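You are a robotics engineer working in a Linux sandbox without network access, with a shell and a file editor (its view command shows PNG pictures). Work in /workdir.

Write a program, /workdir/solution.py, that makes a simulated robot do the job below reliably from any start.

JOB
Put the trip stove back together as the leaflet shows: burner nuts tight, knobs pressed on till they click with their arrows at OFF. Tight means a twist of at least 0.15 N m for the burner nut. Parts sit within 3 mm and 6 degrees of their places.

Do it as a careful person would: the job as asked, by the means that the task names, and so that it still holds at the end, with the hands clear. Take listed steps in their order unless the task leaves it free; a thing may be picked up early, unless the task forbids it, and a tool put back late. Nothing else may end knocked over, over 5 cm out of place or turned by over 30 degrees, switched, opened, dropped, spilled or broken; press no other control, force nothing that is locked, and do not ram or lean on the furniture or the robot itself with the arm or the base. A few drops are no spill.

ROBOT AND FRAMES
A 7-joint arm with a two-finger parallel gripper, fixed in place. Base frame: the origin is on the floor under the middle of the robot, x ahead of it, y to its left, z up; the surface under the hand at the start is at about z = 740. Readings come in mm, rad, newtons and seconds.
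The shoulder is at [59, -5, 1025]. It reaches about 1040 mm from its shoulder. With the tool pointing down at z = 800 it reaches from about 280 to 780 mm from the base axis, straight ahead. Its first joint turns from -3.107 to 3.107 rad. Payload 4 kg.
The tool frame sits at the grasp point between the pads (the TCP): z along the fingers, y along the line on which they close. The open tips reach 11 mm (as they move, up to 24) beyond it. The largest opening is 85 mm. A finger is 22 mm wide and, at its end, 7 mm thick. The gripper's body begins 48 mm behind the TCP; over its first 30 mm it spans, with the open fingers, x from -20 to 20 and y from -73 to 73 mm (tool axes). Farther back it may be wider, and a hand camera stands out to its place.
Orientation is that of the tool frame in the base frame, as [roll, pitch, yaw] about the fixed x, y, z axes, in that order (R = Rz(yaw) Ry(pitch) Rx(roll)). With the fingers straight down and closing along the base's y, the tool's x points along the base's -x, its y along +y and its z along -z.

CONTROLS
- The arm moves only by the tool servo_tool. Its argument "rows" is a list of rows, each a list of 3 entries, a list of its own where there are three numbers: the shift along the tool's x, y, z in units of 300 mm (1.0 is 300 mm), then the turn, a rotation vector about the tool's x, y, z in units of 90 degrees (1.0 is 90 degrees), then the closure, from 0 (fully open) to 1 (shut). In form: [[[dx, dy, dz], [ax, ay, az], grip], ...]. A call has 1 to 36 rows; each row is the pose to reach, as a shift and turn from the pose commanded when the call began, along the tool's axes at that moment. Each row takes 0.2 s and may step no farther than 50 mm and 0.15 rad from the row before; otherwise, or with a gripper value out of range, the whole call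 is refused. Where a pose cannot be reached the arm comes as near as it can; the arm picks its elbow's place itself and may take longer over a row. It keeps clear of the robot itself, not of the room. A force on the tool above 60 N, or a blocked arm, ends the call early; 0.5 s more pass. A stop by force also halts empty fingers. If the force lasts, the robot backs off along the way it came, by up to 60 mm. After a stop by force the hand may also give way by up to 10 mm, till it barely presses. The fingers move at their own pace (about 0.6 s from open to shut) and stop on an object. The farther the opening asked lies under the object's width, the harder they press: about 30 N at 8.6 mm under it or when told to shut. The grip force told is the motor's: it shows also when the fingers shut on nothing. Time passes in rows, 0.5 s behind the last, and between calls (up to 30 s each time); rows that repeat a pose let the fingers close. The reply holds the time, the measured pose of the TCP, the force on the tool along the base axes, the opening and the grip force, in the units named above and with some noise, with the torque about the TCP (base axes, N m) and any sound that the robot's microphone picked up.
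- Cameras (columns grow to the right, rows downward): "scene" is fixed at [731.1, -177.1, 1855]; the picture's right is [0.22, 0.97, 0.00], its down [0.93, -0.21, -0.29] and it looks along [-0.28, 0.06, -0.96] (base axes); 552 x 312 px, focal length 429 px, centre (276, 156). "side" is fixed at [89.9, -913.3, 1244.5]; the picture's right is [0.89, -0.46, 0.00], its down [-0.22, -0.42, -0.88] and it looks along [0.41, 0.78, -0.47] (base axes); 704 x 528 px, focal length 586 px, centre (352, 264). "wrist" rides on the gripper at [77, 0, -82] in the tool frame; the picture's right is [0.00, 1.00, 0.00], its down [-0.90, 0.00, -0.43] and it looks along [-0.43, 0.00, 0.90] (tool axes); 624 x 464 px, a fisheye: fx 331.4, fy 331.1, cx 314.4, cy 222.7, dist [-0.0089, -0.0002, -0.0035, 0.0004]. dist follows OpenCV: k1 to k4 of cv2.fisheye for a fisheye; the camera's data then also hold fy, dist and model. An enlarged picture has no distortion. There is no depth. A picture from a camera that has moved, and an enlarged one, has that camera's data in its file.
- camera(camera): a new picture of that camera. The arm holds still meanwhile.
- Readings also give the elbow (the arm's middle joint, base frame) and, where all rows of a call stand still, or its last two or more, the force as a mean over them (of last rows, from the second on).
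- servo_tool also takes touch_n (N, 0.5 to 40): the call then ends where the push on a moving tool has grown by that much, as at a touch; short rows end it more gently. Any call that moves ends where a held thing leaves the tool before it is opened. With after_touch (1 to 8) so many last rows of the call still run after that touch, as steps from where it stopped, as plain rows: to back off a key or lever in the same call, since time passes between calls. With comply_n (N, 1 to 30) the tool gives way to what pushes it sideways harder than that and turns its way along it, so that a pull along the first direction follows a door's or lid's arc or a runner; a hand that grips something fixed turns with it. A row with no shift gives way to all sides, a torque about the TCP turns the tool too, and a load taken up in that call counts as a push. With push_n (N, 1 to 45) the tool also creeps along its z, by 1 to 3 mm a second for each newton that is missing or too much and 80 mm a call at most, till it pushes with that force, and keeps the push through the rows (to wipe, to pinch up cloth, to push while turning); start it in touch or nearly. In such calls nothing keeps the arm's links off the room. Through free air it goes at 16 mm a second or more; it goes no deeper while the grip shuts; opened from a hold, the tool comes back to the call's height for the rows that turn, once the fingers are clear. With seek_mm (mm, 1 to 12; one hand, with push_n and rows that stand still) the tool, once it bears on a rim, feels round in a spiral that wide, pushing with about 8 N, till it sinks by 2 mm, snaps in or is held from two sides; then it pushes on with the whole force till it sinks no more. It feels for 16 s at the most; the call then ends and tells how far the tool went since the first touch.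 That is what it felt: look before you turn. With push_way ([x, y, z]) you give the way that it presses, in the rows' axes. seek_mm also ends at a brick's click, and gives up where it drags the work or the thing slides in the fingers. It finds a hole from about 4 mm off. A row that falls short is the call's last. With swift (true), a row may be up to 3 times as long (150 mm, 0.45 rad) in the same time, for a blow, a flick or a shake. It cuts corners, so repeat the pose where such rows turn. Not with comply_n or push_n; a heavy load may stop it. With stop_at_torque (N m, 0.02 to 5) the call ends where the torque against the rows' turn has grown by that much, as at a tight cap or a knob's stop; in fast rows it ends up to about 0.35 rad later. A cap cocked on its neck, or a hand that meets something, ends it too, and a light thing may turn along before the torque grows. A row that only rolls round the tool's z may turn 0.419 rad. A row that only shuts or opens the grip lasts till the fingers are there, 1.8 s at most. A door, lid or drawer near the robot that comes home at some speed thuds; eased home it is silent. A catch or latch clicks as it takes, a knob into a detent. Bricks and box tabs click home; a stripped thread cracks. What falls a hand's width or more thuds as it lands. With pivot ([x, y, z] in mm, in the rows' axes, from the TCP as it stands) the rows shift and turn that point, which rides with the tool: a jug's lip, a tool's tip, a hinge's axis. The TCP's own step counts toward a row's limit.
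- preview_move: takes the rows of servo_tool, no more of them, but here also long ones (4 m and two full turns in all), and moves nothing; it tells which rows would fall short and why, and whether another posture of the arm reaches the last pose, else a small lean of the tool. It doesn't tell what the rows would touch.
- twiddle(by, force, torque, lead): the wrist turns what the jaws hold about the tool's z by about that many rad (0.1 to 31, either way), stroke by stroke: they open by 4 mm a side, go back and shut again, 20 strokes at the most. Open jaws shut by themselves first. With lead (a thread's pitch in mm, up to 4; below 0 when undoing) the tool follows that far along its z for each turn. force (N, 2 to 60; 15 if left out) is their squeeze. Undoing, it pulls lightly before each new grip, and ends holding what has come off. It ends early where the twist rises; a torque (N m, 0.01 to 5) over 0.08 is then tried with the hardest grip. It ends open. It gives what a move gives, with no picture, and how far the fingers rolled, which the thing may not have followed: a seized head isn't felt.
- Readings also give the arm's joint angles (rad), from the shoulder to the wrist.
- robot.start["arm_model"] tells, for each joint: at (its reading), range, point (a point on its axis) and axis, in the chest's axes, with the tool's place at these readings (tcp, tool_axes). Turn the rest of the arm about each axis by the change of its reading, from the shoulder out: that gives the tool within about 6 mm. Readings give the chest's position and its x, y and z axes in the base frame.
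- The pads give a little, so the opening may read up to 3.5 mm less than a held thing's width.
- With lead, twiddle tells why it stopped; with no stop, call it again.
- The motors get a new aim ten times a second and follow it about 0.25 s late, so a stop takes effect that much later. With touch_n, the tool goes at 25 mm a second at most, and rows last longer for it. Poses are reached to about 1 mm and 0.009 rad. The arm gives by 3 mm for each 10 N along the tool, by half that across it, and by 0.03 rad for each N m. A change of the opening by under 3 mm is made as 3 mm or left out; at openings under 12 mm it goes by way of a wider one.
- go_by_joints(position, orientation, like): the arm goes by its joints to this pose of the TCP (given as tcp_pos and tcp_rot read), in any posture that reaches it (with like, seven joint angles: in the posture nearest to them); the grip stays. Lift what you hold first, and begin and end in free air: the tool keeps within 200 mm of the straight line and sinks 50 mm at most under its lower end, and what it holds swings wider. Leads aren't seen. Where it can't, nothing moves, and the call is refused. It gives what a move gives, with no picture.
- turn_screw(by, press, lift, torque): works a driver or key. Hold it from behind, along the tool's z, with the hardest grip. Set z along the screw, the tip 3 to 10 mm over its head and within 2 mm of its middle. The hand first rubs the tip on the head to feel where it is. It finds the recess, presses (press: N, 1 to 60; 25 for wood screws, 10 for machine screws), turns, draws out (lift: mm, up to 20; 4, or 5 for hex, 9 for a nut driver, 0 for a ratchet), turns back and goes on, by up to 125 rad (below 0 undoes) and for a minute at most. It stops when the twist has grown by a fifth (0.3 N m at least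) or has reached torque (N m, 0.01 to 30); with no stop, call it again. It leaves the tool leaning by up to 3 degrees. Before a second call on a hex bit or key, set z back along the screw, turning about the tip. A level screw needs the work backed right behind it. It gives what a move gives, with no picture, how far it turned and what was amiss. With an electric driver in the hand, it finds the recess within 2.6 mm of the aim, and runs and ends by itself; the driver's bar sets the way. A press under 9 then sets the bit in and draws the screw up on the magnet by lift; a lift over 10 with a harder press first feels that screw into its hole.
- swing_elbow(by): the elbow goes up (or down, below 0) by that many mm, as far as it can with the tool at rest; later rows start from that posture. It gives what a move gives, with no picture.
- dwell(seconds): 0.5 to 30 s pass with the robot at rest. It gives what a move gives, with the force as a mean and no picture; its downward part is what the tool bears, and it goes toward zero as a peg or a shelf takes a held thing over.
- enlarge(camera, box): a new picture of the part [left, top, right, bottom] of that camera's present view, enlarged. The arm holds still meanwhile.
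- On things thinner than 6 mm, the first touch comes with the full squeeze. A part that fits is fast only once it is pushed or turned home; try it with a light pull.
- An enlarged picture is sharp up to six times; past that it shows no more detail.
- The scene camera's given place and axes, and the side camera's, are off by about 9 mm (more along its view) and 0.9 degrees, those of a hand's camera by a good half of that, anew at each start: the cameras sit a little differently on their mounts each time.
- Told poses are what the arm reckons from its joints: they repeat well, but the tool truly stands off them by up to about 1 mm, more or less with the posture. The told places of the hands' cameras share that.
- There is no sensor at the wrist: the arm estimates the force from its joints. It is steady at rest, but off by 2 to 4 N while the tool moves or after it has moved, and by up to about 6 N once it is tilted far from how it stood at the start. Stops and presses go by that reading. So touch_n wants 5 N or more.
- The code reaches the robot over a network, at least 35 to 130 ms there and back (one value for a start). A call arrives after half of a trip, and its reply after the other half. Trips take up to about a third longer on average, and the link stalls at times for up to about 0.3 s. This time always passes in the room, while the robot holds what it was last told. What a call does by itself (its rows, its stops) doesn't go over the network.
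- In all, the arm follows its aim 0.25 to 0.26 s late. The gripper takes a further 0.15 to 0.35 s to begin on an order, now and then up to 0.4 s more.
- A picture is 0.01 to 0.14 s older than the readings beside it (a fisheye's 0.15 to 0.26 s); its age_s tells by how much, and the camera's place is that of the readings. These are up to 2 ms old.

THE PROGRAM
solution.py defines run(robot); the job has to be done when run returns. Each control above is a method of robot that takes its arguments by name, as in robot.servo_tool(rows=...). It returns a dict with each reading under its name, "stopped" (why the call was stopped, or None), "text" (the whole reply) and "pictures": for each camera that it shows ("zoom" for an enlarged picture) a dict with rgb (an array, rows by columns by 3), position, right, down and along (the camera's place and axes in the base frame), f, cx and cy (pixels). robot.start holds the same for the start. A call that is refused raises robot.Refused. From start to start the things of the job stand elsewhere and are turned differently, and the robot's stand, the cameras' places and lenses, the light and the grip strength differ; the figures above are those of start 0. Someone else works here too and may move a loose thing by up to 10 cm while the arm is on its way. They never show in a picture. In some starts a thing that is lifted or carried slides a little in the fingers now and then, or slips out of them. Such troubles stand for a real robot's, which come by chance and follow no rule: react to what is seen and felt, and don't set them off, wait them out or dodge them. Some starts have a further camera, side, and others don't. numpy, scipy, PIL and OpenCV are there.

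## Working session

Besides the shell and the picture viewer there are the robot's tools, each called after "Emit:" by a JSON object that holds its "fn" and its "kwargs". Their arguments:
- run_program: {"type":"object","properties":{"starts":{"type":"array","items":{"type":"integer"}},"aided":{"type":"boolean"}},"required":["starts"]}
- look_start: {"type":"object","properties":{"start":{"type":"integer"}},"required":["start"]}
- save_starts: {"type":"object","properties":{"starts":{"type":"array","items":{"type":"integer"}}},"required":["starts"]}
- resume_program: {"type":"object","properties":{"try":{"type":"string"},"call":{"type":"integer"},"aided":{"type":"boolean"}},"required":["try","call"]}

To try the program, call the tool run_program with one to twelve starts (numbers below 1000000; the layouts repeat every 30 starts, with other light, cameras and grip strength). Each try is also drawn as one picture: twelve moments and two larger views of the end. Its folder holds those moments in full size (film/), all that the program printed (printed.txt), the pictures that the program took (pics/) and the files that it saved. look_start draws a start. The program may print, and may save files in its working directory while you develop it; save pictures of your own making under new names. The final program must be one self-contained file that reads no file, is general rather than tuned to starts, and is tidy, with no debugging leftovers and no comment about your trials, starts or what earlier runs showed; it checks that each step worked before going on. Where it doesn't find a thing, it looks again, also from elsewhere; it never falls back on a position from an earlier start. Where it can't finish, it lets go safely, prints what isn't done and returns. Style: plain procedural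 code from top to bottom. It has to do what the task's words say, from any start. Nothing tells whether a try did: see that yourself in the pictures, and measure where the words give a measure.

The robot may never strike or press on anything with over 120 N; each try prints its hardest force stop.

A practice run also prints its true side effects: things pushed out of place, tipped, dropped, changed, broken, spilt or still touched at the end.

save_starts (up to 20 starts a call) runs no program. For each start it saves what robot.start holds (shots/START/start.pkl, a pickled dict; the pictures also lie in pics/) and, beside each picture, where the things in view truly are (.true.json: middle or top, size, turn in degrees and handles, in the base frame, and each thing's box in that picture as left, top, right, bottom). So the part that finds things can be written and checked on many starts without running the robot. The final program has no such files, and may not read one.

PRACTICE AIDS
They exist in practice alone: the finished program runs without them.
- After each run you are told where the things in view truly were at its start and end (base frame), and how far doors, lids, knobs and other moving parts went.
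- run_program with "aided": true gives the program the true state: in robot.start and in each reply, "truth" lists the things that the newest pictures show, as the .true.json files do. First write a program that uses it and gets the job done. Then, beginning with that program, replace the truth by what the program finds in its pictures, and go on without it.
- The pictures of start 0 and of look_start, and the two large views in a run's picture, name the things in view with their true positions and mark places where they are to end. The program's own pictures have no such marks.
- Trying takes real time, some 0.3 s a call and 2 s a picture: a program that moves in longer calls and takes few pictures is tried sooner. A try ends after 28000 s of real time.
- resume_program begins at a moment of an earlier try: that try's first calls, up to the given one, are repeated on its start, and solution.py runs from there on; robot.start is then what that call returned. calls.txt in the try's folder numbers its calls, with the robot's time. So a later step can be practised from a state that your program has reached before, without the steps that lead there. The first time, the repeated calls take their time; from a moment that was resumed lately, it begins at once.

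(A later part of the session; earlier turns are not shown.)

```bash
cd /workdir && cat src/05_parts.py src/06_plan.py
```

```text
# ---------------------------------------------------------------- finding the parts

def outline_of(kind):
    spec = KINDS[kind]
    if "circles" in spec:
        return np.vstack([circle(radius, z, FOOT if z < 2 else ANY) for radius, z in spec["circles"]])
    (length, width), rounding = spec["half"], spec["rounding"]
    z = spec["height"] - rounding
    sides = [[x, side * width, z, 0, side, 0, ANY] for x in np.arange(4 - length, length - 3, 2.5) for side in (-1, 1)]
    ends = [[side * (length - rounding + rounding * np.cos(a)), (width - rounding) * a + rounding * np.sin(a), z,
             side * np.cos(a), np.sin(a), 0, ANY] for a in np.linspace(-0.7, 0.7, 9) for side in (-1, 1)]
    if kind == BAR:
        ends = [[side * length, y, z, side, 0, 0, ANY] for y in np.linspace(-2.5, 2.5, 9) for side in (-1, 1)]
    return np.array(sides + ends)


OUTLINES = {kind: outline_of(kind) for kind in KINDS}
RIMS = {kind: circle(*spec["circles"][0]) if "circles" in spec else OUTLINES[kind] for kind, spec in KINDS.items()}
ARROW = polygon([(-15.5, 0), (-2.3, -3.85), (-2.3, 3.85)], 24.5, 1, WHITE)
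KNOB_OUTLINE = np.vstack([OUTLINES[KNOB], ARROW])


def colours_at(view, pose, points):
    """The colours, against the stove's white, of those of a part's points that are in sight."""
    points = pose[0] + points @ pose[1].T
    return ((sample(view, project(view, points)[None])[0] + 2) / S.white)[in_sight(view, points)]


def right_colour(view, kind, pose):
    rim, inward = RIMS[kind], KINDS[kind]["half"][1] * (1 if "rack" in KINDS[kind] else 0.3)
    colours = colours_at(view, pose, rim[:, :3] - inward * rim[:, 3:6])
    if not len(colours):
        return False
    red, blue = np.median(colours[:, ::2] / colours[:, 1:2], axis=0)
    return {PAN: red < 1.5 and blue > 0.65, BRASS: blue < 0.65, COPPER: red > 1.2 and blue < 0.8,
            KNOB: red > 1.35 and blue > 0.74, SCREEN: red < 0.92}.get(kind, 0.85 < red < 1.27 and blue > 0.8)


def arrow_pose(view, pose):
    """A knob's pose, turned so that the arrow in the model lies on the white one."""
    def contrast(axes):
        white = colours_at(view, (pose[0], axes), np.array([[-x, y, 24.5] for x in (4, 6, 8, 10) for y in (-1, 0, 1)]))
        red = colours_at(view, (pose[0], axes), np.array([[x, y, 24.5] for x in (1, 5, 9) for y in (-2, 2)]))
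        return np.mean(white[:, 1]) - np.mean(red[:, 1]) if len(white) > 6 and len(red) else -1

    axes = max((pose[1] @ about_z(turn) for turn in np.arange(0, 2 * np.pi, 0.07)), key=contrast)
    return fit(view, KNOB_OUTLINE, (pose[0], axes), (1, 1, 0, 0, 0, 0.1), (1.5, 0.8))


def find_kind(view, kind, middle, half, yaws=(0.0,), least=0.58):
    """Upright parts of a kind that stand at the level of middle, within half of it; the best first."""
    rim = RIMS[kind]
    distance = np.linalg.norm(middle + rim[0, 2] * UP - view["camera"][0])
    cell = float(np.clip(distance / 280, 0.7, 1.3))
    points, colours, seen = plan_view(view, middle + rim[0, 2] * UP, half + KINDS[kind]["half"][0] + 3, cell)
    field = edge_field(cv2.GaussianBlur(np.log(colours + 20), (0, 0), 0.8), seen, 0.02, 2)
    scores = np.array([votes(field, rim, yaw, cell, 2) for yaw in yaws])
    score = scores.max(0) * (np.linalg.norm((points - middle)[..., :2], axis=-1) <= half)
    rows, columns = np.nonzero((score >= least) & (score >= cv2.dilate(score, np.ones((9, 9)))))
    found = []
    for row, column in sorted(zip(rows, columns), key=lambda at: -score[at])[:60]:
        pose = points[row, column] - rim[0, 2] * UP, about_z(yaws[scores[:, row, column].argmax()])
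        part = dict(kind=kind, pose=pose, score=score[row, column], distance=np.linalg.norm(pose[0] - view["camera"][0]))
        if not any(overlap(part, other) for other in found) and right_colour(view, kind, pose):
            slack = (2, 2, 0, 0, 0, 0) if "circles" in KINDS[kind] else (5, 2, 0, 0, 0, 0.03)
            part["pose"] = fit(view, OUTLINES[kind], pose, slack, (2.0, 1.0))
            found.append(part)
    return found


def footprint(kind, pose):
    """A part as a box with rounded corners: x, y, yaw, half sizes without the rounding, rounding, top."""
    length, width = KINDS[kind]["half"]
    return [*pose[0][:2], yaw_of(pose[1]), length - width, 0, width, pose[0][2] + KINDS[kind]["height"]]


def side_distance(points, boxes):
    """How far each of the points lies beside each of the boxes."""
    boxes = np.array(boxes, float)
    way = (points[..., 0, None] - boxes[:, 0] + 1j * (points[..., 1, None] - boxes[:, 1])) * np.exp(-1j * boxes[:, 2])
    x, y = abs(way.real) - boxes[:, 3], abs(way.imag) - boxes[:, 4]
    return np.hypot(x.clip(0), y.clip(0)) + np.minimum(np.maximum(x, y), 0) - boxes[:, 5]


def overlap(part, other):
    room = KINDS[part["kind"]]["half"][1] + (12 if part["kind"] == other["kind"] and "rack" in KINDS[part["kind"]] else -4)
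    return side_distance(part["pose"][0], [footprint(other["kind"], other["pose"])])[0] < room


def missing(kind):
    return (4 if "rack" in KINDS[kind] else 2) - sum(part["kind"] == kind for part in S.mounted)


def table_point(point, kind=PAN):
    """The point under this one at which a loose part's foot lies."""
    return np.array([point[0], point[1], S.stove[0][2] - STOVE_HEIGHT + KINDS[kind].get("rack", 0)])


def note_parts(view, kinds, middle, half):
    """Brings the list of loose parts up to date with what a view shows round a point of the table."""
    for kind in [kind for kind in kinds if missing(kind)]:
        yaws = np.arange(0, np.pi, 0.05) if "rack" in KINDS[kind] else (0.0,)
        for part in find_kind(view, kind, table_point(middle, kind), half, yaws):
            if side_distance(part["pose"][0], [stove_boxes()[0]])[0] > (60 if kind == SCREEN else 0):
                note(part)


def note(part):
    """Of two finds in the same spot, the clearer and nearer one stays."""
    rivals = [other for other in S.loose if overlap(part, other) or overlap(other, part)]
    if all(trust(other) <= trust(part) for other in rivals):
        S.loose = [other for other in S.loose if not any(other is rival for rival in rivals)] + [part]


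def trust(part):
    return part["score"] - part["distance"] / 1000 + 0.15 * (part["kind"] == PAN)


def forget(part):
    S.loose = [other for other in S.loose if other is not part]


def find_leaflet(views):
    """The middle of the leaflet's lower edge and its axes: a grey patch that no view sees through."""
    grey = None
    for view in views:
        points, colours, seen = plan_view(view, on_stove(0, 260, -STOVE_HEIGHT), 480, 4.0)
        ratio = np.where(seen, np.minimum((colours[..., 2] + 2) / (colours[..., 0] + 2) * S.white[0] / S.white[2], 0.9), 9)
        grey = ratio if grey is None else np.minimum(grey, ratio)
    field = edge_field(cv2.GaussianBlur(np.minimum(grey, 0.9).astype(np.float32), (0, 0), 1.2), grey < 9, 0.02, 1)
    behind = (points - S.stove[0]) @ S.stove[1][:, 1] > 190
    best = 0.15, (on_stove(0, 140, -STOVE_HEIGHT), S.stove[1]), 330
    for yaw in yaw_of(S.stove[1]) + np.arange(-0.5, 0.5, 0.04):
        score = votes(field, rectangle(208, 95, 0, 6), yaw, 4.0, 1) * behind
        cell = np.unravel_index(score.argmax(), score.shape)
        if score[cell] > best[0]:
            best = score[cell], (points[cell] - about_z(yaw) @ [0, 95, 0], about_z(yaw)), 215
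    S.leaflet = best[1:]


def survey(kinds, again=False):
    """Looks over the table from above; again: from other places than the first time."""
    views = []
    for x, y, z, distance, half in SECOND_SURVEY if again else FIRST_SURVEY:
        racks = z > 0
        if racks and not any("rack" in KINDS[kind] for kind in kinds):
            continue
        travel(viewpoint(on_stove(x, y, z), distance))
        views.append(look())
        note_parts(views[-1], [kind for kind in kinds if ("rack" in KINDS[kind]) == racks], on_stove(x, y), half)
    return views


# ---------------------------------------------------------------- keeping clear of things

def stove_boxes():
    local = [(0, 0, 208, 123, 2, 0), (218, 40, 6, 20, 2, -8), (0, 112, 198, 6, 2, 24)]
    local += [(x, y, 5, 6, 3, 24) for x in (-200.5, 200.5) for y in (-79, 100)]
    local += [(x, y, 0, 0, 9, 12) for x, y in SOCKETS] + [(x, y, 0, 0, 4, 13) for x, y in STEMS]
    local += [(x, y, 0, 0, radius, top) for x, y in POSTS for radius, top in ((9, 32), (3, STUD_TIP))]
    return [[*on_stove(x, y)[:2], yaw_of(S.stove[1]), a, b, rounding, S.stove[0][2] + top]
            for x, y, a, b, rounding, top in local]


def obstacles(but=None):
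    parts = [part for part in S.loose + S.mounted if part is not but]
    racks = [[*part["pose"][0][:2], yaw_of(part["pose"][1]), 80, 16, 10, part["pose"][0][2] + 22]
             for part in S.loose if "rack" in KINDS[part["kind"]]]
    return np.array(stove_boxes() + racks + [footprint(part["kind"], part["pose"]) for part in parts])


def hand_shape(opening, held=None):
    """Balls (x, y, z, radius) in the tool's frame that fill the hand and the part that it holds."""
    half, tip = opening / 2, tip_length(opening)
    finger = [(x, half + 3.5, tip - 3.5, 4) for x in (-7.5, 0, 7.5)] + [(x, half + 4.5, tip - 20, 5.5) for x in (-6, 6)]
    finger += [(x, half + 9, tip - 40, 9) for x in (-4, 4)]
    finger += [(0, half + 19, tip - 54, 14), (0, 34 + 0.27 * opening, -60, 18), (0, 20, -68, 22)]
    balls = [(x, side * y, z, radius) for x, y, z, radius in finger for side in (-1, 1)]
    balls += [(0, 0, -115, 46), (0, 0, -175, 48), (0, 0, -240, 52), (0, 0, -310, 65), (*(S.mount[0] - 10 * UP), 28)]
    if held is not None:
        rim = RIMS[held["kind"]][::5, :3] * [1, 1, 0]
        balls += [(*point, 2) for point in held["grip"][0] + (np.vstack([rim, rim / 2]) + 2 * UP) @ held["grip"][1].T]
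    return np.array(balls, float)


def ball_places(poses, shape):
    return np.array([position + shape[:, :3] @ axes.T for position, axes in poses])


def room_gap(poses, shape):
    """The least distance to the leaflet and to the end of the stretch of table that is looked over."""
    places = ball_places(poses, shape)
    (origin, axes), half = S.leaflet
    x, y, z = np.moveaxis((places - origin) @ axes, -1, 0)
    leaflet = np.maximum.reduce([abs(x) - half, (0.5 * z - y) / 1.12, y - 200, z - 290])
    return (np.minimum(leaflet, 650 + (places - S.stove[0]) @ S.stove[1][:, 0]) - shape[:, 3]).min()


def clearance(poses, shape, boxes):
    places = ball_places(poses, shape)
    beside, over = side_distance(places, boxes), places[..., 2, None] - boxes[:, 6]
    gaps = np.hypot(beside.clip(0), over.clip(0)) + np.minimum(np.maximum(beside, over), 0) - shape[:, 3, None]
    return min(gaps.min(), room_gap(poses, shape))


def route(stops, shape, margin):
    """Poses through the stops, raised where something is in the way and kept within reach."""
    poses = [stops[0]] + [pose for a, b in zip(stops, stops[1:]) for pose in between(a, b, 14)]
    places, boxes = ball_places(poses, shape), obstacles()
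    room = (shape[:, 3, None] + margin) ** 2 - side_distance(places, boxes).clip(0) ** 2
    floors = np.where(room > 0, boxes[:, 6] + np.sqrt(room.clip(0)), 0).max(-1)
    floors = np.maximum(floors, S.stove[0][2] - STOVE_HEIGHT + margin + shape[:, 3])
    heights = np.array([pose[0][2] for pose in poses]) + (floors - places[..., 2]).max(1).clip(0)
    heights = np.array([heights[max(0, i - 4):i + 5].max() for i in range(len(poses))])
    heights = np.minimum(np.maximum.accumulate(heights), np.maximum.accumulate(heights[::-1])[::-1])
    path = []
    for i in [*range(0, len(poses) - 1, 3), len(poses) - 1]:
        position, axes = np.array([*poses[i][0][:2], heights[i]]), poses[i][1]
        span = wrist_of((position, axes)) - S.shoulder
        limits = np.sqrt(np.maximum(np.square(WRIST_RANGE) - span[2] ** 2, 170 ** 2))
        position[:2] += span[:2] * (np.clip(np.hypot(*span[:2]), *limits) / np.hypot(*span[:2]) - 1)
        path.append((position, axes))
    return path + [stops[-1]]


def travel(goal, held=None):
    """Takes the hand, with what it holds, to a pose by a way that is free. True if it got there."""
    shape = hand_shape(max(S.now["grip_width"], (1 - S.closure) * FULL_OPENING), held)
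    ends = [(pose[0] - S.stove[0]) @ S.stove[1] for pose in (S.aim, goal)]
    choices = [[S.aim, goal]]
    for (x, y, z), axes in zip(ends, (S.aim[1], goal[1])):
        if y > 40:
            choices += [[S.aim, (on_stove(x + shift, 20, z), axes), goal] for shift in (0, -50)]
    margin = 16 if held is None else 12 + depth_of(held["kind"])
    paths = [route(stops, shape, margin) for stops in choices]
    path = min(paths, key=lambda poses: len(poses) + max(0, 30 - room_gap(poses[2:-2] or poses, shape)))
    rows = []
    for pose in path:
        last = rows[-1] if rows else S.aim
        way = pose[0] - last[0]
        if np.linalg.norm(way) + 100 * np.linalg.norm(pose[1] - last[1]) > 0.01:
            rest = 2 if abs(way[2]) > 8 > np.hypot(*way[:2]) else 0
            rows += [last] * rest + between(last, pose, 40) if way[2] < 0 else between(last, pose, 40) + [pose] * rest
    arrived = follow(rows + [goal] * 2)
    if arrived and catch_up():
        arrived = follow(between(S.aim, goal) + [goal])
    return arrived


def depth_of(kind):
    """How far the fingers reach down a part: so far it may slide and still be held."""
    return KINDS[kind]["height"] - KINDS[kind]["tips"]


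def holding(kind, pose, heading, lean):
    """The tool's pose that holds an upright part. The pads take a screen wholly under its bead."""
    spec, axes = KINDS[kind], attitude(heading, lean)
    aside = np.clip(20 * lean, -4, 4) if spec["height"] < 12 else 0
    corner = 11 * abs(np.sin(lean)) * (-1 if kind == SCREEN else 1)
    tips = pose[0] + about_z(heading) @ [-aside, 0, spec["tips"] + corner]
    return tips - axes[:, 2] * tip_length(spec["width"]), axes


def grip_of(tool, pose):
    """A part's pose in the tool's frame."""
    return (pose[0] - tool[0]) @ tool[1], tool[1].T @ pose[1]


def carrying(pose, grip):
    """The tool's pose that puts a gripped part at a pose."""
    axes = pose[1] @ grip[1].T
    return pose[0] - axes @ grip[0], axes


def lifted(pose, height):
    return pose[0] + height * UP, pose[1]


def plan_grasp(part, place, avoid=()):
    """The best way to take a part and set it at its place: the tool's pose at the part, the opening to
    come with, and the part's pose as it is taken and as it is to stand."""
    kind, (position, axes) = part["kind"], part["pose"]
    spec = KINDS[kind]
    if "rack" in spec:
        ways = [(yaw_of(axes) + a, yaw_of(place[1]) + b) for a in (0, np.pi) for b in (0, np.pi)]
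    elif kind == KNOB:
        ways = [(yaw_of(axes) + turn, yaw_of(place[1]) + turn) for turn in np.arange(-3, 3, 0.2)]
    else:
        ways = [(back_heading() + turn, back_heading()) for turn in np.arange(-3, 3, 0.2)]
    boxes, lift = obstacles(part), 40 if kind == SCREEN else 80
    best = (np.inf,)
    for heading, final in ways:
        taken, placed = (position, about_z(heading)), (place[0], about_z(final))
        for lean in sorted(np.arange(-0.48, 0.41, 0.04), key=abs):
            pick, put = holding(kind, taken, heading, lean), holding(kind, placed, final, lean)
            cost = (400 if "rack" in spec else 60) * abs(lean) + 3 * abs(wrap(heading - final)) + 4 * abs(wrap(final - back_heading()))
            cost += 20 * sum(abs(wrap(heading - other)) < 0.5 for other in avoid)
            cost += 10 * sum(reach_fault(pose) for pose in (pick, lifted(pick, lift), put, lifted(put, 70)))
            for spare in (16, 12, 9):
                if cost >= best[0]:
                    break
                opening = spec["width"] + spare
                gap = clearance([pick, lifted(pick, 30)], hand_shape(opening), boxes)
                gap = min(gap, clearance([put], hand_shape(spec["width"] + 8)[10:], boxes))
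                total = cost + (16 - spare) + 0.5 * max(0, 20 - gap) + 10 * max(0, 5 - gap)
                if total < best[0]:
                    best = total, pick, opening, taken, placed
    return best[1:]


def hover(pick, part):
    """A pose over a grasp from which the camera sees all of the part."""
    rim = part["pose"][0] + RIMS[part["kind"]][:, :3] @ part["pose"][1].T
    shape, boxes = hand_shape(KINDS[part["kind"]]["width"] + 16), obstacles()
    choices = [(pick[0] + height * UP - back * pick[1][:, 0] * [1, 1, 0], pick[1])
               for height in (65, 90, 125) for back in (0, 25, 50)]
    return min(choices, key=lambda pose: 10 * reach_fault(pose) + 0.05 * np.linalg.norm(pose[0] - pick[0])
               + 60 * behind_stove(camera_at(pose)[0], rim).mean() + max(0, 15 - clearance([pose], shape, boxes)))
```

```bash
cd /workdir && cat src/07_job.py src/dev.py
```

```text
# ---------------------------------------------------------------- taking a part

def top_of(kind, pose):
    return pose[0] + pose[1][:, 2] * KINDS[kind]["height"]


def look_at(kind, pose):
    return look(top_of(kind, pose), KINDS[kind]["half"][0] * 1.15 + 10)


def in_hand(kind):
    return abs(S.now["grip_width"] - KINDS[kind]["width"]) < 3.5 and S.now["grip_force"] > 8


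def alike(kind):
    return [other for other in KINDS if ("rack" in KINDS[other]) == ("rack" in KINDS[kind])]


def choose(kind):
    """The loose part of a kind to take next. Looks round the table when none is known."""
    for again in (False, True, None):
        known = sorted((part for part in S.loose if part["kind"] == kind), key=lambda part: -part["score"])
        if known:
            return min(known[:missing(kind)], key=lambda part: np.linalg.norm(part["pose"][0] - S.shoulder) - 60 * part["score"])
        if again is not None:
            survey(alike(kind), again)
    raise GiveUp(f"no loose {kind} was found")


def closer_look(part, pick):
    """Looks at a part from just over it. Gives it as it lies now, or None if it is not there."""
    kind, (position, axes) = part["kind"], part["pose"]
    travel(hover(pick, part))
    view = look(top_of(kind, part["pose"]), KINDS[kind]["half"][0] + 55)
    forget(part)
    if "rack" in KINDS[kind]:
        found = find_kind(view, kind, position, 60, yaw_of(axes) + np.arange(-0.1, 0.11, 0.025), 0.5)
        for other in found:
            note(other)
        found = [other for other in found if abs((other["pose"][0] - position) @ axes[:, 1]) < 16]
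    else:
        note_parts(view, [other for other in alike(kind) if other != kind], position, 85)
        found = find_kind(view, kind, position, 30, least=0.45)
    if not found:
        return None
    fresh = found[0]
    if kind == KNOB:
        fresh["pose"] = arrow_pose(view, fresh["pose"])
    S.loose = [other for other in S.loose if not overlap(fresh, other) and not overlap(other, fresh)] + [fresh]
    return fresh


def look_round(point, kind):
    """Searches the table round a point from higher up."""
    travel(viewpoint(table_point(point, kind) + KINDS[kind]["height"] * UP, 290))
    note_parts(look(), alike(kind), point, 220)


def approach(kind, place, avoid):
    """Finds a part and comes over it. Gives the part and the plan for it, or None."""
    part = choose(kind)
    plan = plan_grasp(part, place, avoid)
    for _ in range(3):
        S.closure = 1 - min(FULL_OPENING, KINDS[kind]["width"] + 16) / FULL_OPENING
        fresh = closer_look(part, plan[0])
        if fresh is None:
            look_round(part["pose"][0], kind)
            return None
        shift = (fresh["pose"][0] - part["pose"][0]) @ part["pose"][1]
        part, plan = fresh, plan_grasp(fresh, place, avoid)
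        if np.hypot(*shift[:2]) < 12 and ("rack" not in KINDS[kind] or abs(shift[1]) < 4):
            break
    return part, plan


def best_fit(view, outline, pose, starts, slack, tolerance):
    """The best of the fits that begin at some shifts from a pose, and its support."""
    poses = [fit(view, outline, shifted(pose, np.r_[start, 0, 0, 0.0]), slack, (2.5, 1.2, 0.6)) for start in starts]
    scores = [support(view, outline, pose, tolerance)[1] for pose in poses]
    return poses[int(np.argmax(scores))], max(scores)


def is_there(kind, pose):
    """Looks whether a part stands at a pose. A screen may lean in its slot."""
    leans = (0, -3, 3) if kind == SCREEN else (0,)
    slack = (2, 2, 0, 0, 0, 0.01) if "rack" in KINDS[kind] else (2, 2, 1, 0, 0, 0)
    seen, score = best_fit(look_at(kind, pose), OUTLINES[kind], pose, [(0, y, 0) for y in leans], slack, 0.6)
    shift = grip_of(pose, seen)[0]
    say("there", kind, shift, "%.2f" % score)
    return score > 0.4 and (abs(shift) < [3, 3 + max(leans), 4]).all()


def make_room(part, opening):
    """With the open fingers round a screen's bead, tips it in its slot away from a close neighbour."""
    across = part["pose"][1][:, 1]
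    gaps = [(other["pose"][0] - part["pose"][0]) @ across for other in S.loose if other["kind"] == SCREEN and other is not part]
    shift = sum(np.sign(gap) * np.clip(34 + opening / 2 - abs(gap), 0, 7) for gap in gaps)
    say("room", np.array(gaps), shift)
    if abs(shift) > 1:
        lower_to(S.aim[0][2] - 28, 7)
        move(S.aim[0] - shift * across)


def grasp(part, plan):
    """Takes a part and draws it out of its rack. Gives what is held, or None."""
    kind, spec = part["kind"], KINDS[part["kind"]]
    pick, opening, taken, _ = plan
    above = lifted(pick, depth_of(kind) + 8)
    S.closure = 1 - opening / FULL_OPENING
    if np.linalg.norm(above[1] - S.aim[1]) > 0.3 or np.hypot(*(above[0] - S.aim[0])[:2]) > 8:
        travel(lifted(above, 22))
    settle(*above)
    if kind == SCREEN:
        make_room(part, opening)
    elif kind != BAR and not is_there(kind, taken):
        rise(40)
        return None
    short = lower_to(pick[0][2], 7)
    say("grasp", kind, "short %.1f" % short, (S.now["stopped"] or "")[:20], "lean %.2f" % np.arcsin(-pick[1][2, 0]), "open", opening)
    if short < (16 if kind == SCREEN else 3):
        if S.now["stopped"]:
            rise(1.2)
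        jaws(0)
    say("shut", S.now["grip_width"], S.now["grip_force"], S.now["ft_force"])
    if not in_hand(kind):
        jaws(opening)
        rise(depth_of(kind) + 30)
        return None
    grip = grip_of(tool_pose(), taken)
    grip[0][1] = 0
    forget(part)
    if "rack" in spec:
        rise(28, step=10)
    return dict(kind=kind, grip=grip, origin=taken, pitch=-np.arcsin(-pick[1][2, 0]))


def let_go(kind):
    jaws(KINDS[kind]["width"] + {BAR: 7, SCREEN: 22}.get(kind, 10))
    rise(depth_of(kind) + 36)
    pause()


def put_back(held):
    """Sets a held part down where it was taken from, feeling for the slot of a rack."""
    kind, (position, axes) = held["kind"], held["origin"]
    for y in (0, 3.5, -3.5, 0) if kind == SCREEN else (0,):
        goal = carrying((position + y * axes[:, 1], axes), held["grip"])
        travel(lifted(goal, depth_of(kind) + 30), held)
        settle(*lifted(goal, depth_of(kind) + 25))
        if lower_to(goal[0][2] - 3, 8) < 7:
            break
    let_go(kind)


# ---------------------------------------------------------------- setting a part in

def held_pose(held):
    position, axes = tool_pose()
    return position + axes @ held["grip"][0], axes @ held["grip"][1]


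def measure_round(held):
    """Looks at a round part in the hand and corrects its pose in the tool's frame."""
    kind, known = held["kind"], held_pose(held)
    view, outline = look_at(kind, known), OUTLINES[kind]
    expected = known[0], view["tool"][1] @ FLIP @ Rotation.from_rotvec([0, held["pitch"], 0]).as_matrix()
    level, level_score = best_fit(view, outline, expected, [(0, 0, 0), (-3, 0, 0), (3, 0, 0)], (3, 1, 0, 0, 0, 0), 0.3)
    slid, slid_score = best_fit(view, outline, level, [(0, 0, 0), (-2, 0, -3), (-4, 0, -6)], (4, 1, 4, 0, 0.08, 0), 0.3)
    shift, turn = grip_of(expected, slid)
    moved = slid_score > level_score + 0.08 and (abs(shift[2]) > 2.5 or abs(turn[0, 2]) > 0.07)
    say("in hand", kind, grip_of(expected, level)[0], "%.2f" % level_score, shift, "%.1f %.2f" % (np.degrees(turn[0, 2]), slid_score), "MOVED" * bool(moved))
    if max(level_score, slid_score) < 0.4:
        return
    pose = slid if moved else level
    if moved:
        held["pitch"] += np.arcsin(turn[0, 2])
    held["grip"] = grip_of(view["tool"], (pose[0], pose[1] @ expected[1].T @ known[1]))
    held["grip"][0][1] = 0


def measure_end(held, starts):
    """Looks where the end of a held bar or screen is and corrects its pose in the tool's frame."""
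    kind, known = held["kind"], held_pose(held)
    outline, forward = OUTLINES[kind], np.sign(held["grip"][1][0, 0])
    end = outline[outline[:, 0] * forward > KINDS[kind]["half"][0] - 18]
    view = look(top_of(kind, known) + forward * KINDS[kind]["half"][0] * known[1][:, 0], 25)
    pose, score = best_fit(view, end, known, [(x, 0, 0) for x in starts], (2, 1, 0, 0, 0, 0), 0.4)
    say("end", kind, grip_of(known, pose)[0], "%.2f" % score)
    if score > 0.6:
        held["grip"][0][0] = grip_of(view["tool"], pose)[0][0]


def grip_anew(held):
    """Stands a bar or a screen on the bare top between the burners and takes it again, which levels it
    and takes out a slide."""
    kind, heading = held["kind"], back_heading()
    spot = on_stove(0, -15), about_z(heading if held["grip"][1][0, 0] > 0 else heading + np.pi)
    goal = carrying(spot, held["grip"])
    if not travel(lifted(goal, depth_of(kind) + 14), held):
        return
    gap = lower_to(goal[0][2] - 5, 16)
    if not in_hand(kind):
        return
    move([*S.aim[0][:2], tool_pose()[0][2] - 0.5])
    jaws(KINDS[kind]["width"] + 6)
    lower_to(holding(kind, spot, heading, -held["pitch"])[0][2], 7)
    jaws(0)
    pause()
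    old = held["grip"][0].copy()
    held["grip"][0][2] += (held_pose(held)[0][2] - spot[0][2]) / np.cos(held["pitch"])
    measure_end(held, (0, -4, 4, -8, 8))
    say("stood gap %.1f" % gap, old, held["grip"][0], S.now["grip_width"])


def insert(held, placed):
    """Lowers a held part on to its place, which is given in the stove's frame. True once it is down."""
    kind, racked = held["kind"], "rack" in KINDS[held["kind"]]
    entry = KINDS[kind]["entry"]
    for attempt, offset in enumerate([(0, 0), (0, 0), (1.4, 0), (-1.4, 0), (0, 1.6), (0, -1.6), (0, 0)]):
        if racked and (attempt or kind == SCREEN and S.now["grip_width"] > 4.5 or dev_force(kind, attempt)):
            grip_anew(held)
        aim = on_stove(*(placed[0] + placed[1] @ [*offset, 0])), S.stove[1] @ placed[1]
        arrived = in_hand(kind) and travel(lifted(carrying(aim, held["grip"]), entry + depth_of(kind) + 8), held)
        if not in_hand(kind):
            return False
        if not (arrived and stove_in_place()):
            say("ASTRAY", arrived, S.now["stopped"])
            find_stove_again(held)
            continue
        measure_end(held, (0,)) if racked else measure_round(held)
        goal = carrying(aim, held["grip"])
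        if racked:
            move(*lifted(goal, entry + depth_of(kind) + 6))
            lower_to(goal[0][2] + entry + 8, 7)
        if not S.now["stopped"]:
            settle(*lifted(goal, entry + (8 if racked else depth_of(kind) + 6)), held["grip"][0] * racked)
            say("settled", grip_of(aim, held_pose(held))[0], np.degrees(Rotation.from_matrix(grip_of(aim, held_pose(held))[1]).as_rotvec()))
            lower_to(goal[0][2] - 4, 12 if racked else 8)
        gap = tool_pose()[0][2] - goal[0][2]
        say("insert", kind, offset, "gap %.1f" % gap, (tool_pose()[0] - goal[0])[:2], S.now["ft_force"], S.now["grip_width"], (S.now["stopped"] or "")[:20])
        if kind == NUT and 7.5 < gap < 14 and in_hand(kind):
            follow([S.aim] * 4, push_n=10, seek_mm=4)
            gap = tool_pose()[0][2] - goal[0][2]
            say("seek", "gap %.1f" % gap, (tool_pose()[0] - goal[0])[:2], S.now["stopped"])
        if not in_hand(kind):
            return False
        if gap < {NUT: 7.5, BAR: 2.5, SCREEN: 2.5}.get(kind, 5):
            return True
        rise(entry + 10, step=10)
    return False


def twiddle(by, torque):
    """Turns the nut between the jaws. Gives how far the fingers rolled."""
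    S.now = S.robot.twiddle(by=by, force=15, torque=torque, lead=1)
    S.aim, S.closure = tool_pose(), 1 - S.now["grip_width"] / FULL_OPENING
    say("twiddle", by, torque, S.now["tcp_pos"], S.now["tcp_rot"], S.now["text"].split("1.0]]")[-1].replace("\n", " | "))
    return S.now["fingers rolled"]


def tighten(place, foot):
    """Runs a nut that sits on its stud down the thread and draws it tight. True if it stopped as a tight one does."""
    jaws(KINDS[NUT]["width"] + 9)
    tool = holding(NUT, (np.array([*place[0][:2], foot + 1.5]), None), back_heading(), 0)
    rise(4)
    settle(*tool)
    turned, tight = 0.0, False
    for _ in range(6):
        rolled = twiddle(float(np.clip(41 - turned, 4, 14)), 0.2)
        turned += rolled
        tight = bool(S.now["stopped"]) and (turned > 33 or rolled < 0.5)
        if tight:
            twiddle(1.5, 0.4)
            break
        settle(np.array([*tool[0][:2], tool[0][2] - min(turned, 39) / (2 * np.pi)]), S.aim[1])
    rise(25)
    move(*lifted(tool, 40))
    pause()
    return tight


def arrow_error(place):
    """How far the arrow of the knob at a place is turned from OFF."""
    view = look_at(KNOB, place)
    pose = arrow_pose(view, fit(view, OUTLINES[KNOB], place, (1, 1, 2, 0, 0, 0), (2.5, 1.2, 0.6)))
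    say("arrow %.1f" % np.degrees(wrap(yaw_of(pose[1]) - yaw_of(place[1]))))
    return wrap(yaw_of(pose[1]) - yaw_of(place[1]))


def press_knob(place):
    """Takes a knob that sits on its stem by the rib, turns its arrow to OFF and presses it on. True if it clicked."""
    off = yaw_of(place[1])
    down = place[0] + (15.5 + tip_length(10)) * UP
    let_go(KNOB)
    for _ in range(6):
        S.closure = 1 - 22 / FULL_OPENING
        follow(between(S.aim, (down + 30 * UP, attitude(off))) + [(down + 30 * UP, attitude(off))] * 2)
        error = arrow_error(place)
        heading, turn = off + wrap(2 * error) / 2, np.clip(error, -1, 1)
        settle(down + 18 * UP, attitude(heading))
        if lower_to(down[2], 7) < 4:
            jaws(0)
        say("rib", S.now["grip_width"], tool_pose()[0] - down, S.now["ft_force"])
        if abs(S.now["grip_width"] - 10) < 2:
            move(S.aim[0], attitude(heading - turn))
            for force in (12, 24, 32, 40) if turn == error else ():
                follow([S.aim] * 6, push_n=force)
                say("press", force, tool_pose()[0] - down, S.now["ft_force"], S.now["text"].split("heard")[1:])
                if "heard" in S.now["text"]:
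                    jaws(22)
                    rise(45)
                    pause()
                    catch_up()
                    return abs(arrow_error(place)) < np.radians(5)
        jaws(22)
        rise(45)
        pause()
        catch_up()
    return False


def mount(kind, x, y, turn):
    """Fetches a part of a kind and sets it at its place on the stove."""
    def place():
        return on_stove(x, y, KINDS[kind]["seat"]), S.stove[1] @ about_z(turn)

    avoid = []
    for _ in range(10):
        found = approach(kind, place(), avoid)
        if found is None:
            continue
        part, plan = found
        S.held = grasp(part, plan)
        if S.held is None:
            avoid.append(yaw_of(plan[0][1] @ FLIP))
            continue
        if not insert(S.held, grip_of(S.stove, plan[3])):
            say("LOST" if not in_hand(kind) else "STUCK", kind, S.now["stopped"])
            if in_hand(kind):
                put_back(S.held)
            point = tool_pose()[0]
            S.closure = 0.0
            look_round(point, kind)
            continue
        if kind == NUT:
            done = tighten(place(), held_pose(S.held)[0][2])
        elif kind == KNOB:
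            done = press_knob(place())
        else:
            let_go(kind)
            done = True
        if not (is_there(kind, place()) and done):
            say("NOT SEATED", kind)
        S.mounted.append(dict(kind=kind, pose=place()))
        return
    raise GiveUp(f"a {kind} could not be mounted")


def steps():
    """The leaflet's steps in their order: a kind of part and its place on the stove (x, y, turn)."""
    burners = [(kind, (x, y, np.pi / 2)) for kind in (PAN, BRASS, COPPER, PLATE, NUT) for x, y in POSTS[::-1]]
    return (burners + [(KNOB, (x, y, np.pi / 2)) for x, y in STEMS[::-1]]
            + [(BAR, place) for place in BAR_PLACES] + [(SCREEN, place) for place in SCREEN_PLACES])


def run(robot):
    begin(robot)
    try:
        views = find_stove()
        say("stove", S.stove[0], np.degrees(yaw_of(S.stove[1])), S.fix[:3], np.degrees(S.fix[3:]))
        S.leaflet = (on_stove(0, 140, -STOVE_HEIGHT), S.stove[1]), 330
        find_leaflet(views + survey(list(KINDS)))
        say("found", {kind: sum(part["kind"] == kind for part in S.loose) for kind in KINDS})
        for kind, (x, y, turn) in dev_steps(steps()):
            try:
                mount(kind, x, y, turn)
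            except GiveUp as reason:
                print("Not done:", reason)
                if S.now["grip_force"] > 8:
                    raise
                S.mounted.append(dict(kind=kind, pose=(on_stove(x, y, KINDS[kind]["seat"]), S.stove[1] @ about_z(turn))))
        travel(overview())
        look()
    except GiveUp as reason:
        print("Not done:", reason)


# ================= development only
import pickle, time
DEVLOG = []
_look = look
def look(at=None, radius=0.0):
    import inspect
    view = _look(at, radius)
    rec = {k: v for k, v in view.items() if k not in ("image", "rgb")}
    rec.update(png=cv2.imencode(".png", view["rgb"], [cv2.IMWRITE_PNG_COMPRESSION, 1])[1], tag=[f.function for f in inspect.stack(0)[1:3] if f.function != "look_at"][0], t=S.now["t"], zoom=at is not None, at=at,
               truth=S.now.get("truth"), joints=S.now["joint angles"],
               state={k: v for k, v in vars(S).items() if k not in ("robot", "now", "lens")})
    with open("log.pkl", "ab") as f:
        pickle.dump(rec, f)
    return view
def say(*a):
    with open("say.txt", "a") as f:
        print("[%6.1f]" % S.now["t"], *a, file=f)
np.set_printoptions(precision=2, suppress=True, linewidth=200)
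_begin = begin
def begin(robot):
    class R:
        Refused = robot.Refused
        start = robot.start
        def __getattr__(self, name):
            def call(**k):
                r = getattr(robot, name)(**k)
                if "tcp_pos" in r:
                    with open("calls.pkl", "ab") as f:
                        pickle.dump((name, k, {a: b for a, b in r.items() if a != "pictures"}), f)
                    if "heard" in r["text"]:
                        say("HEARD", name, r["text"].split("heard")[1].split("\n")[0])
                return r
            return call
    _begin(R())
def dev_steps(s):
    return s
def dev_force(kind, attempt):
    return False
```

```bash
cd /workdir && cat src/0*.py src/dev.py > solution.py && python3 -c "import ast;ast.parse(open('solution.py').read())" && cp -r src src_018 && df -h /workdir | tail -1
```

```text
/dev/vda        252G  5.6G   76G   7% /
```

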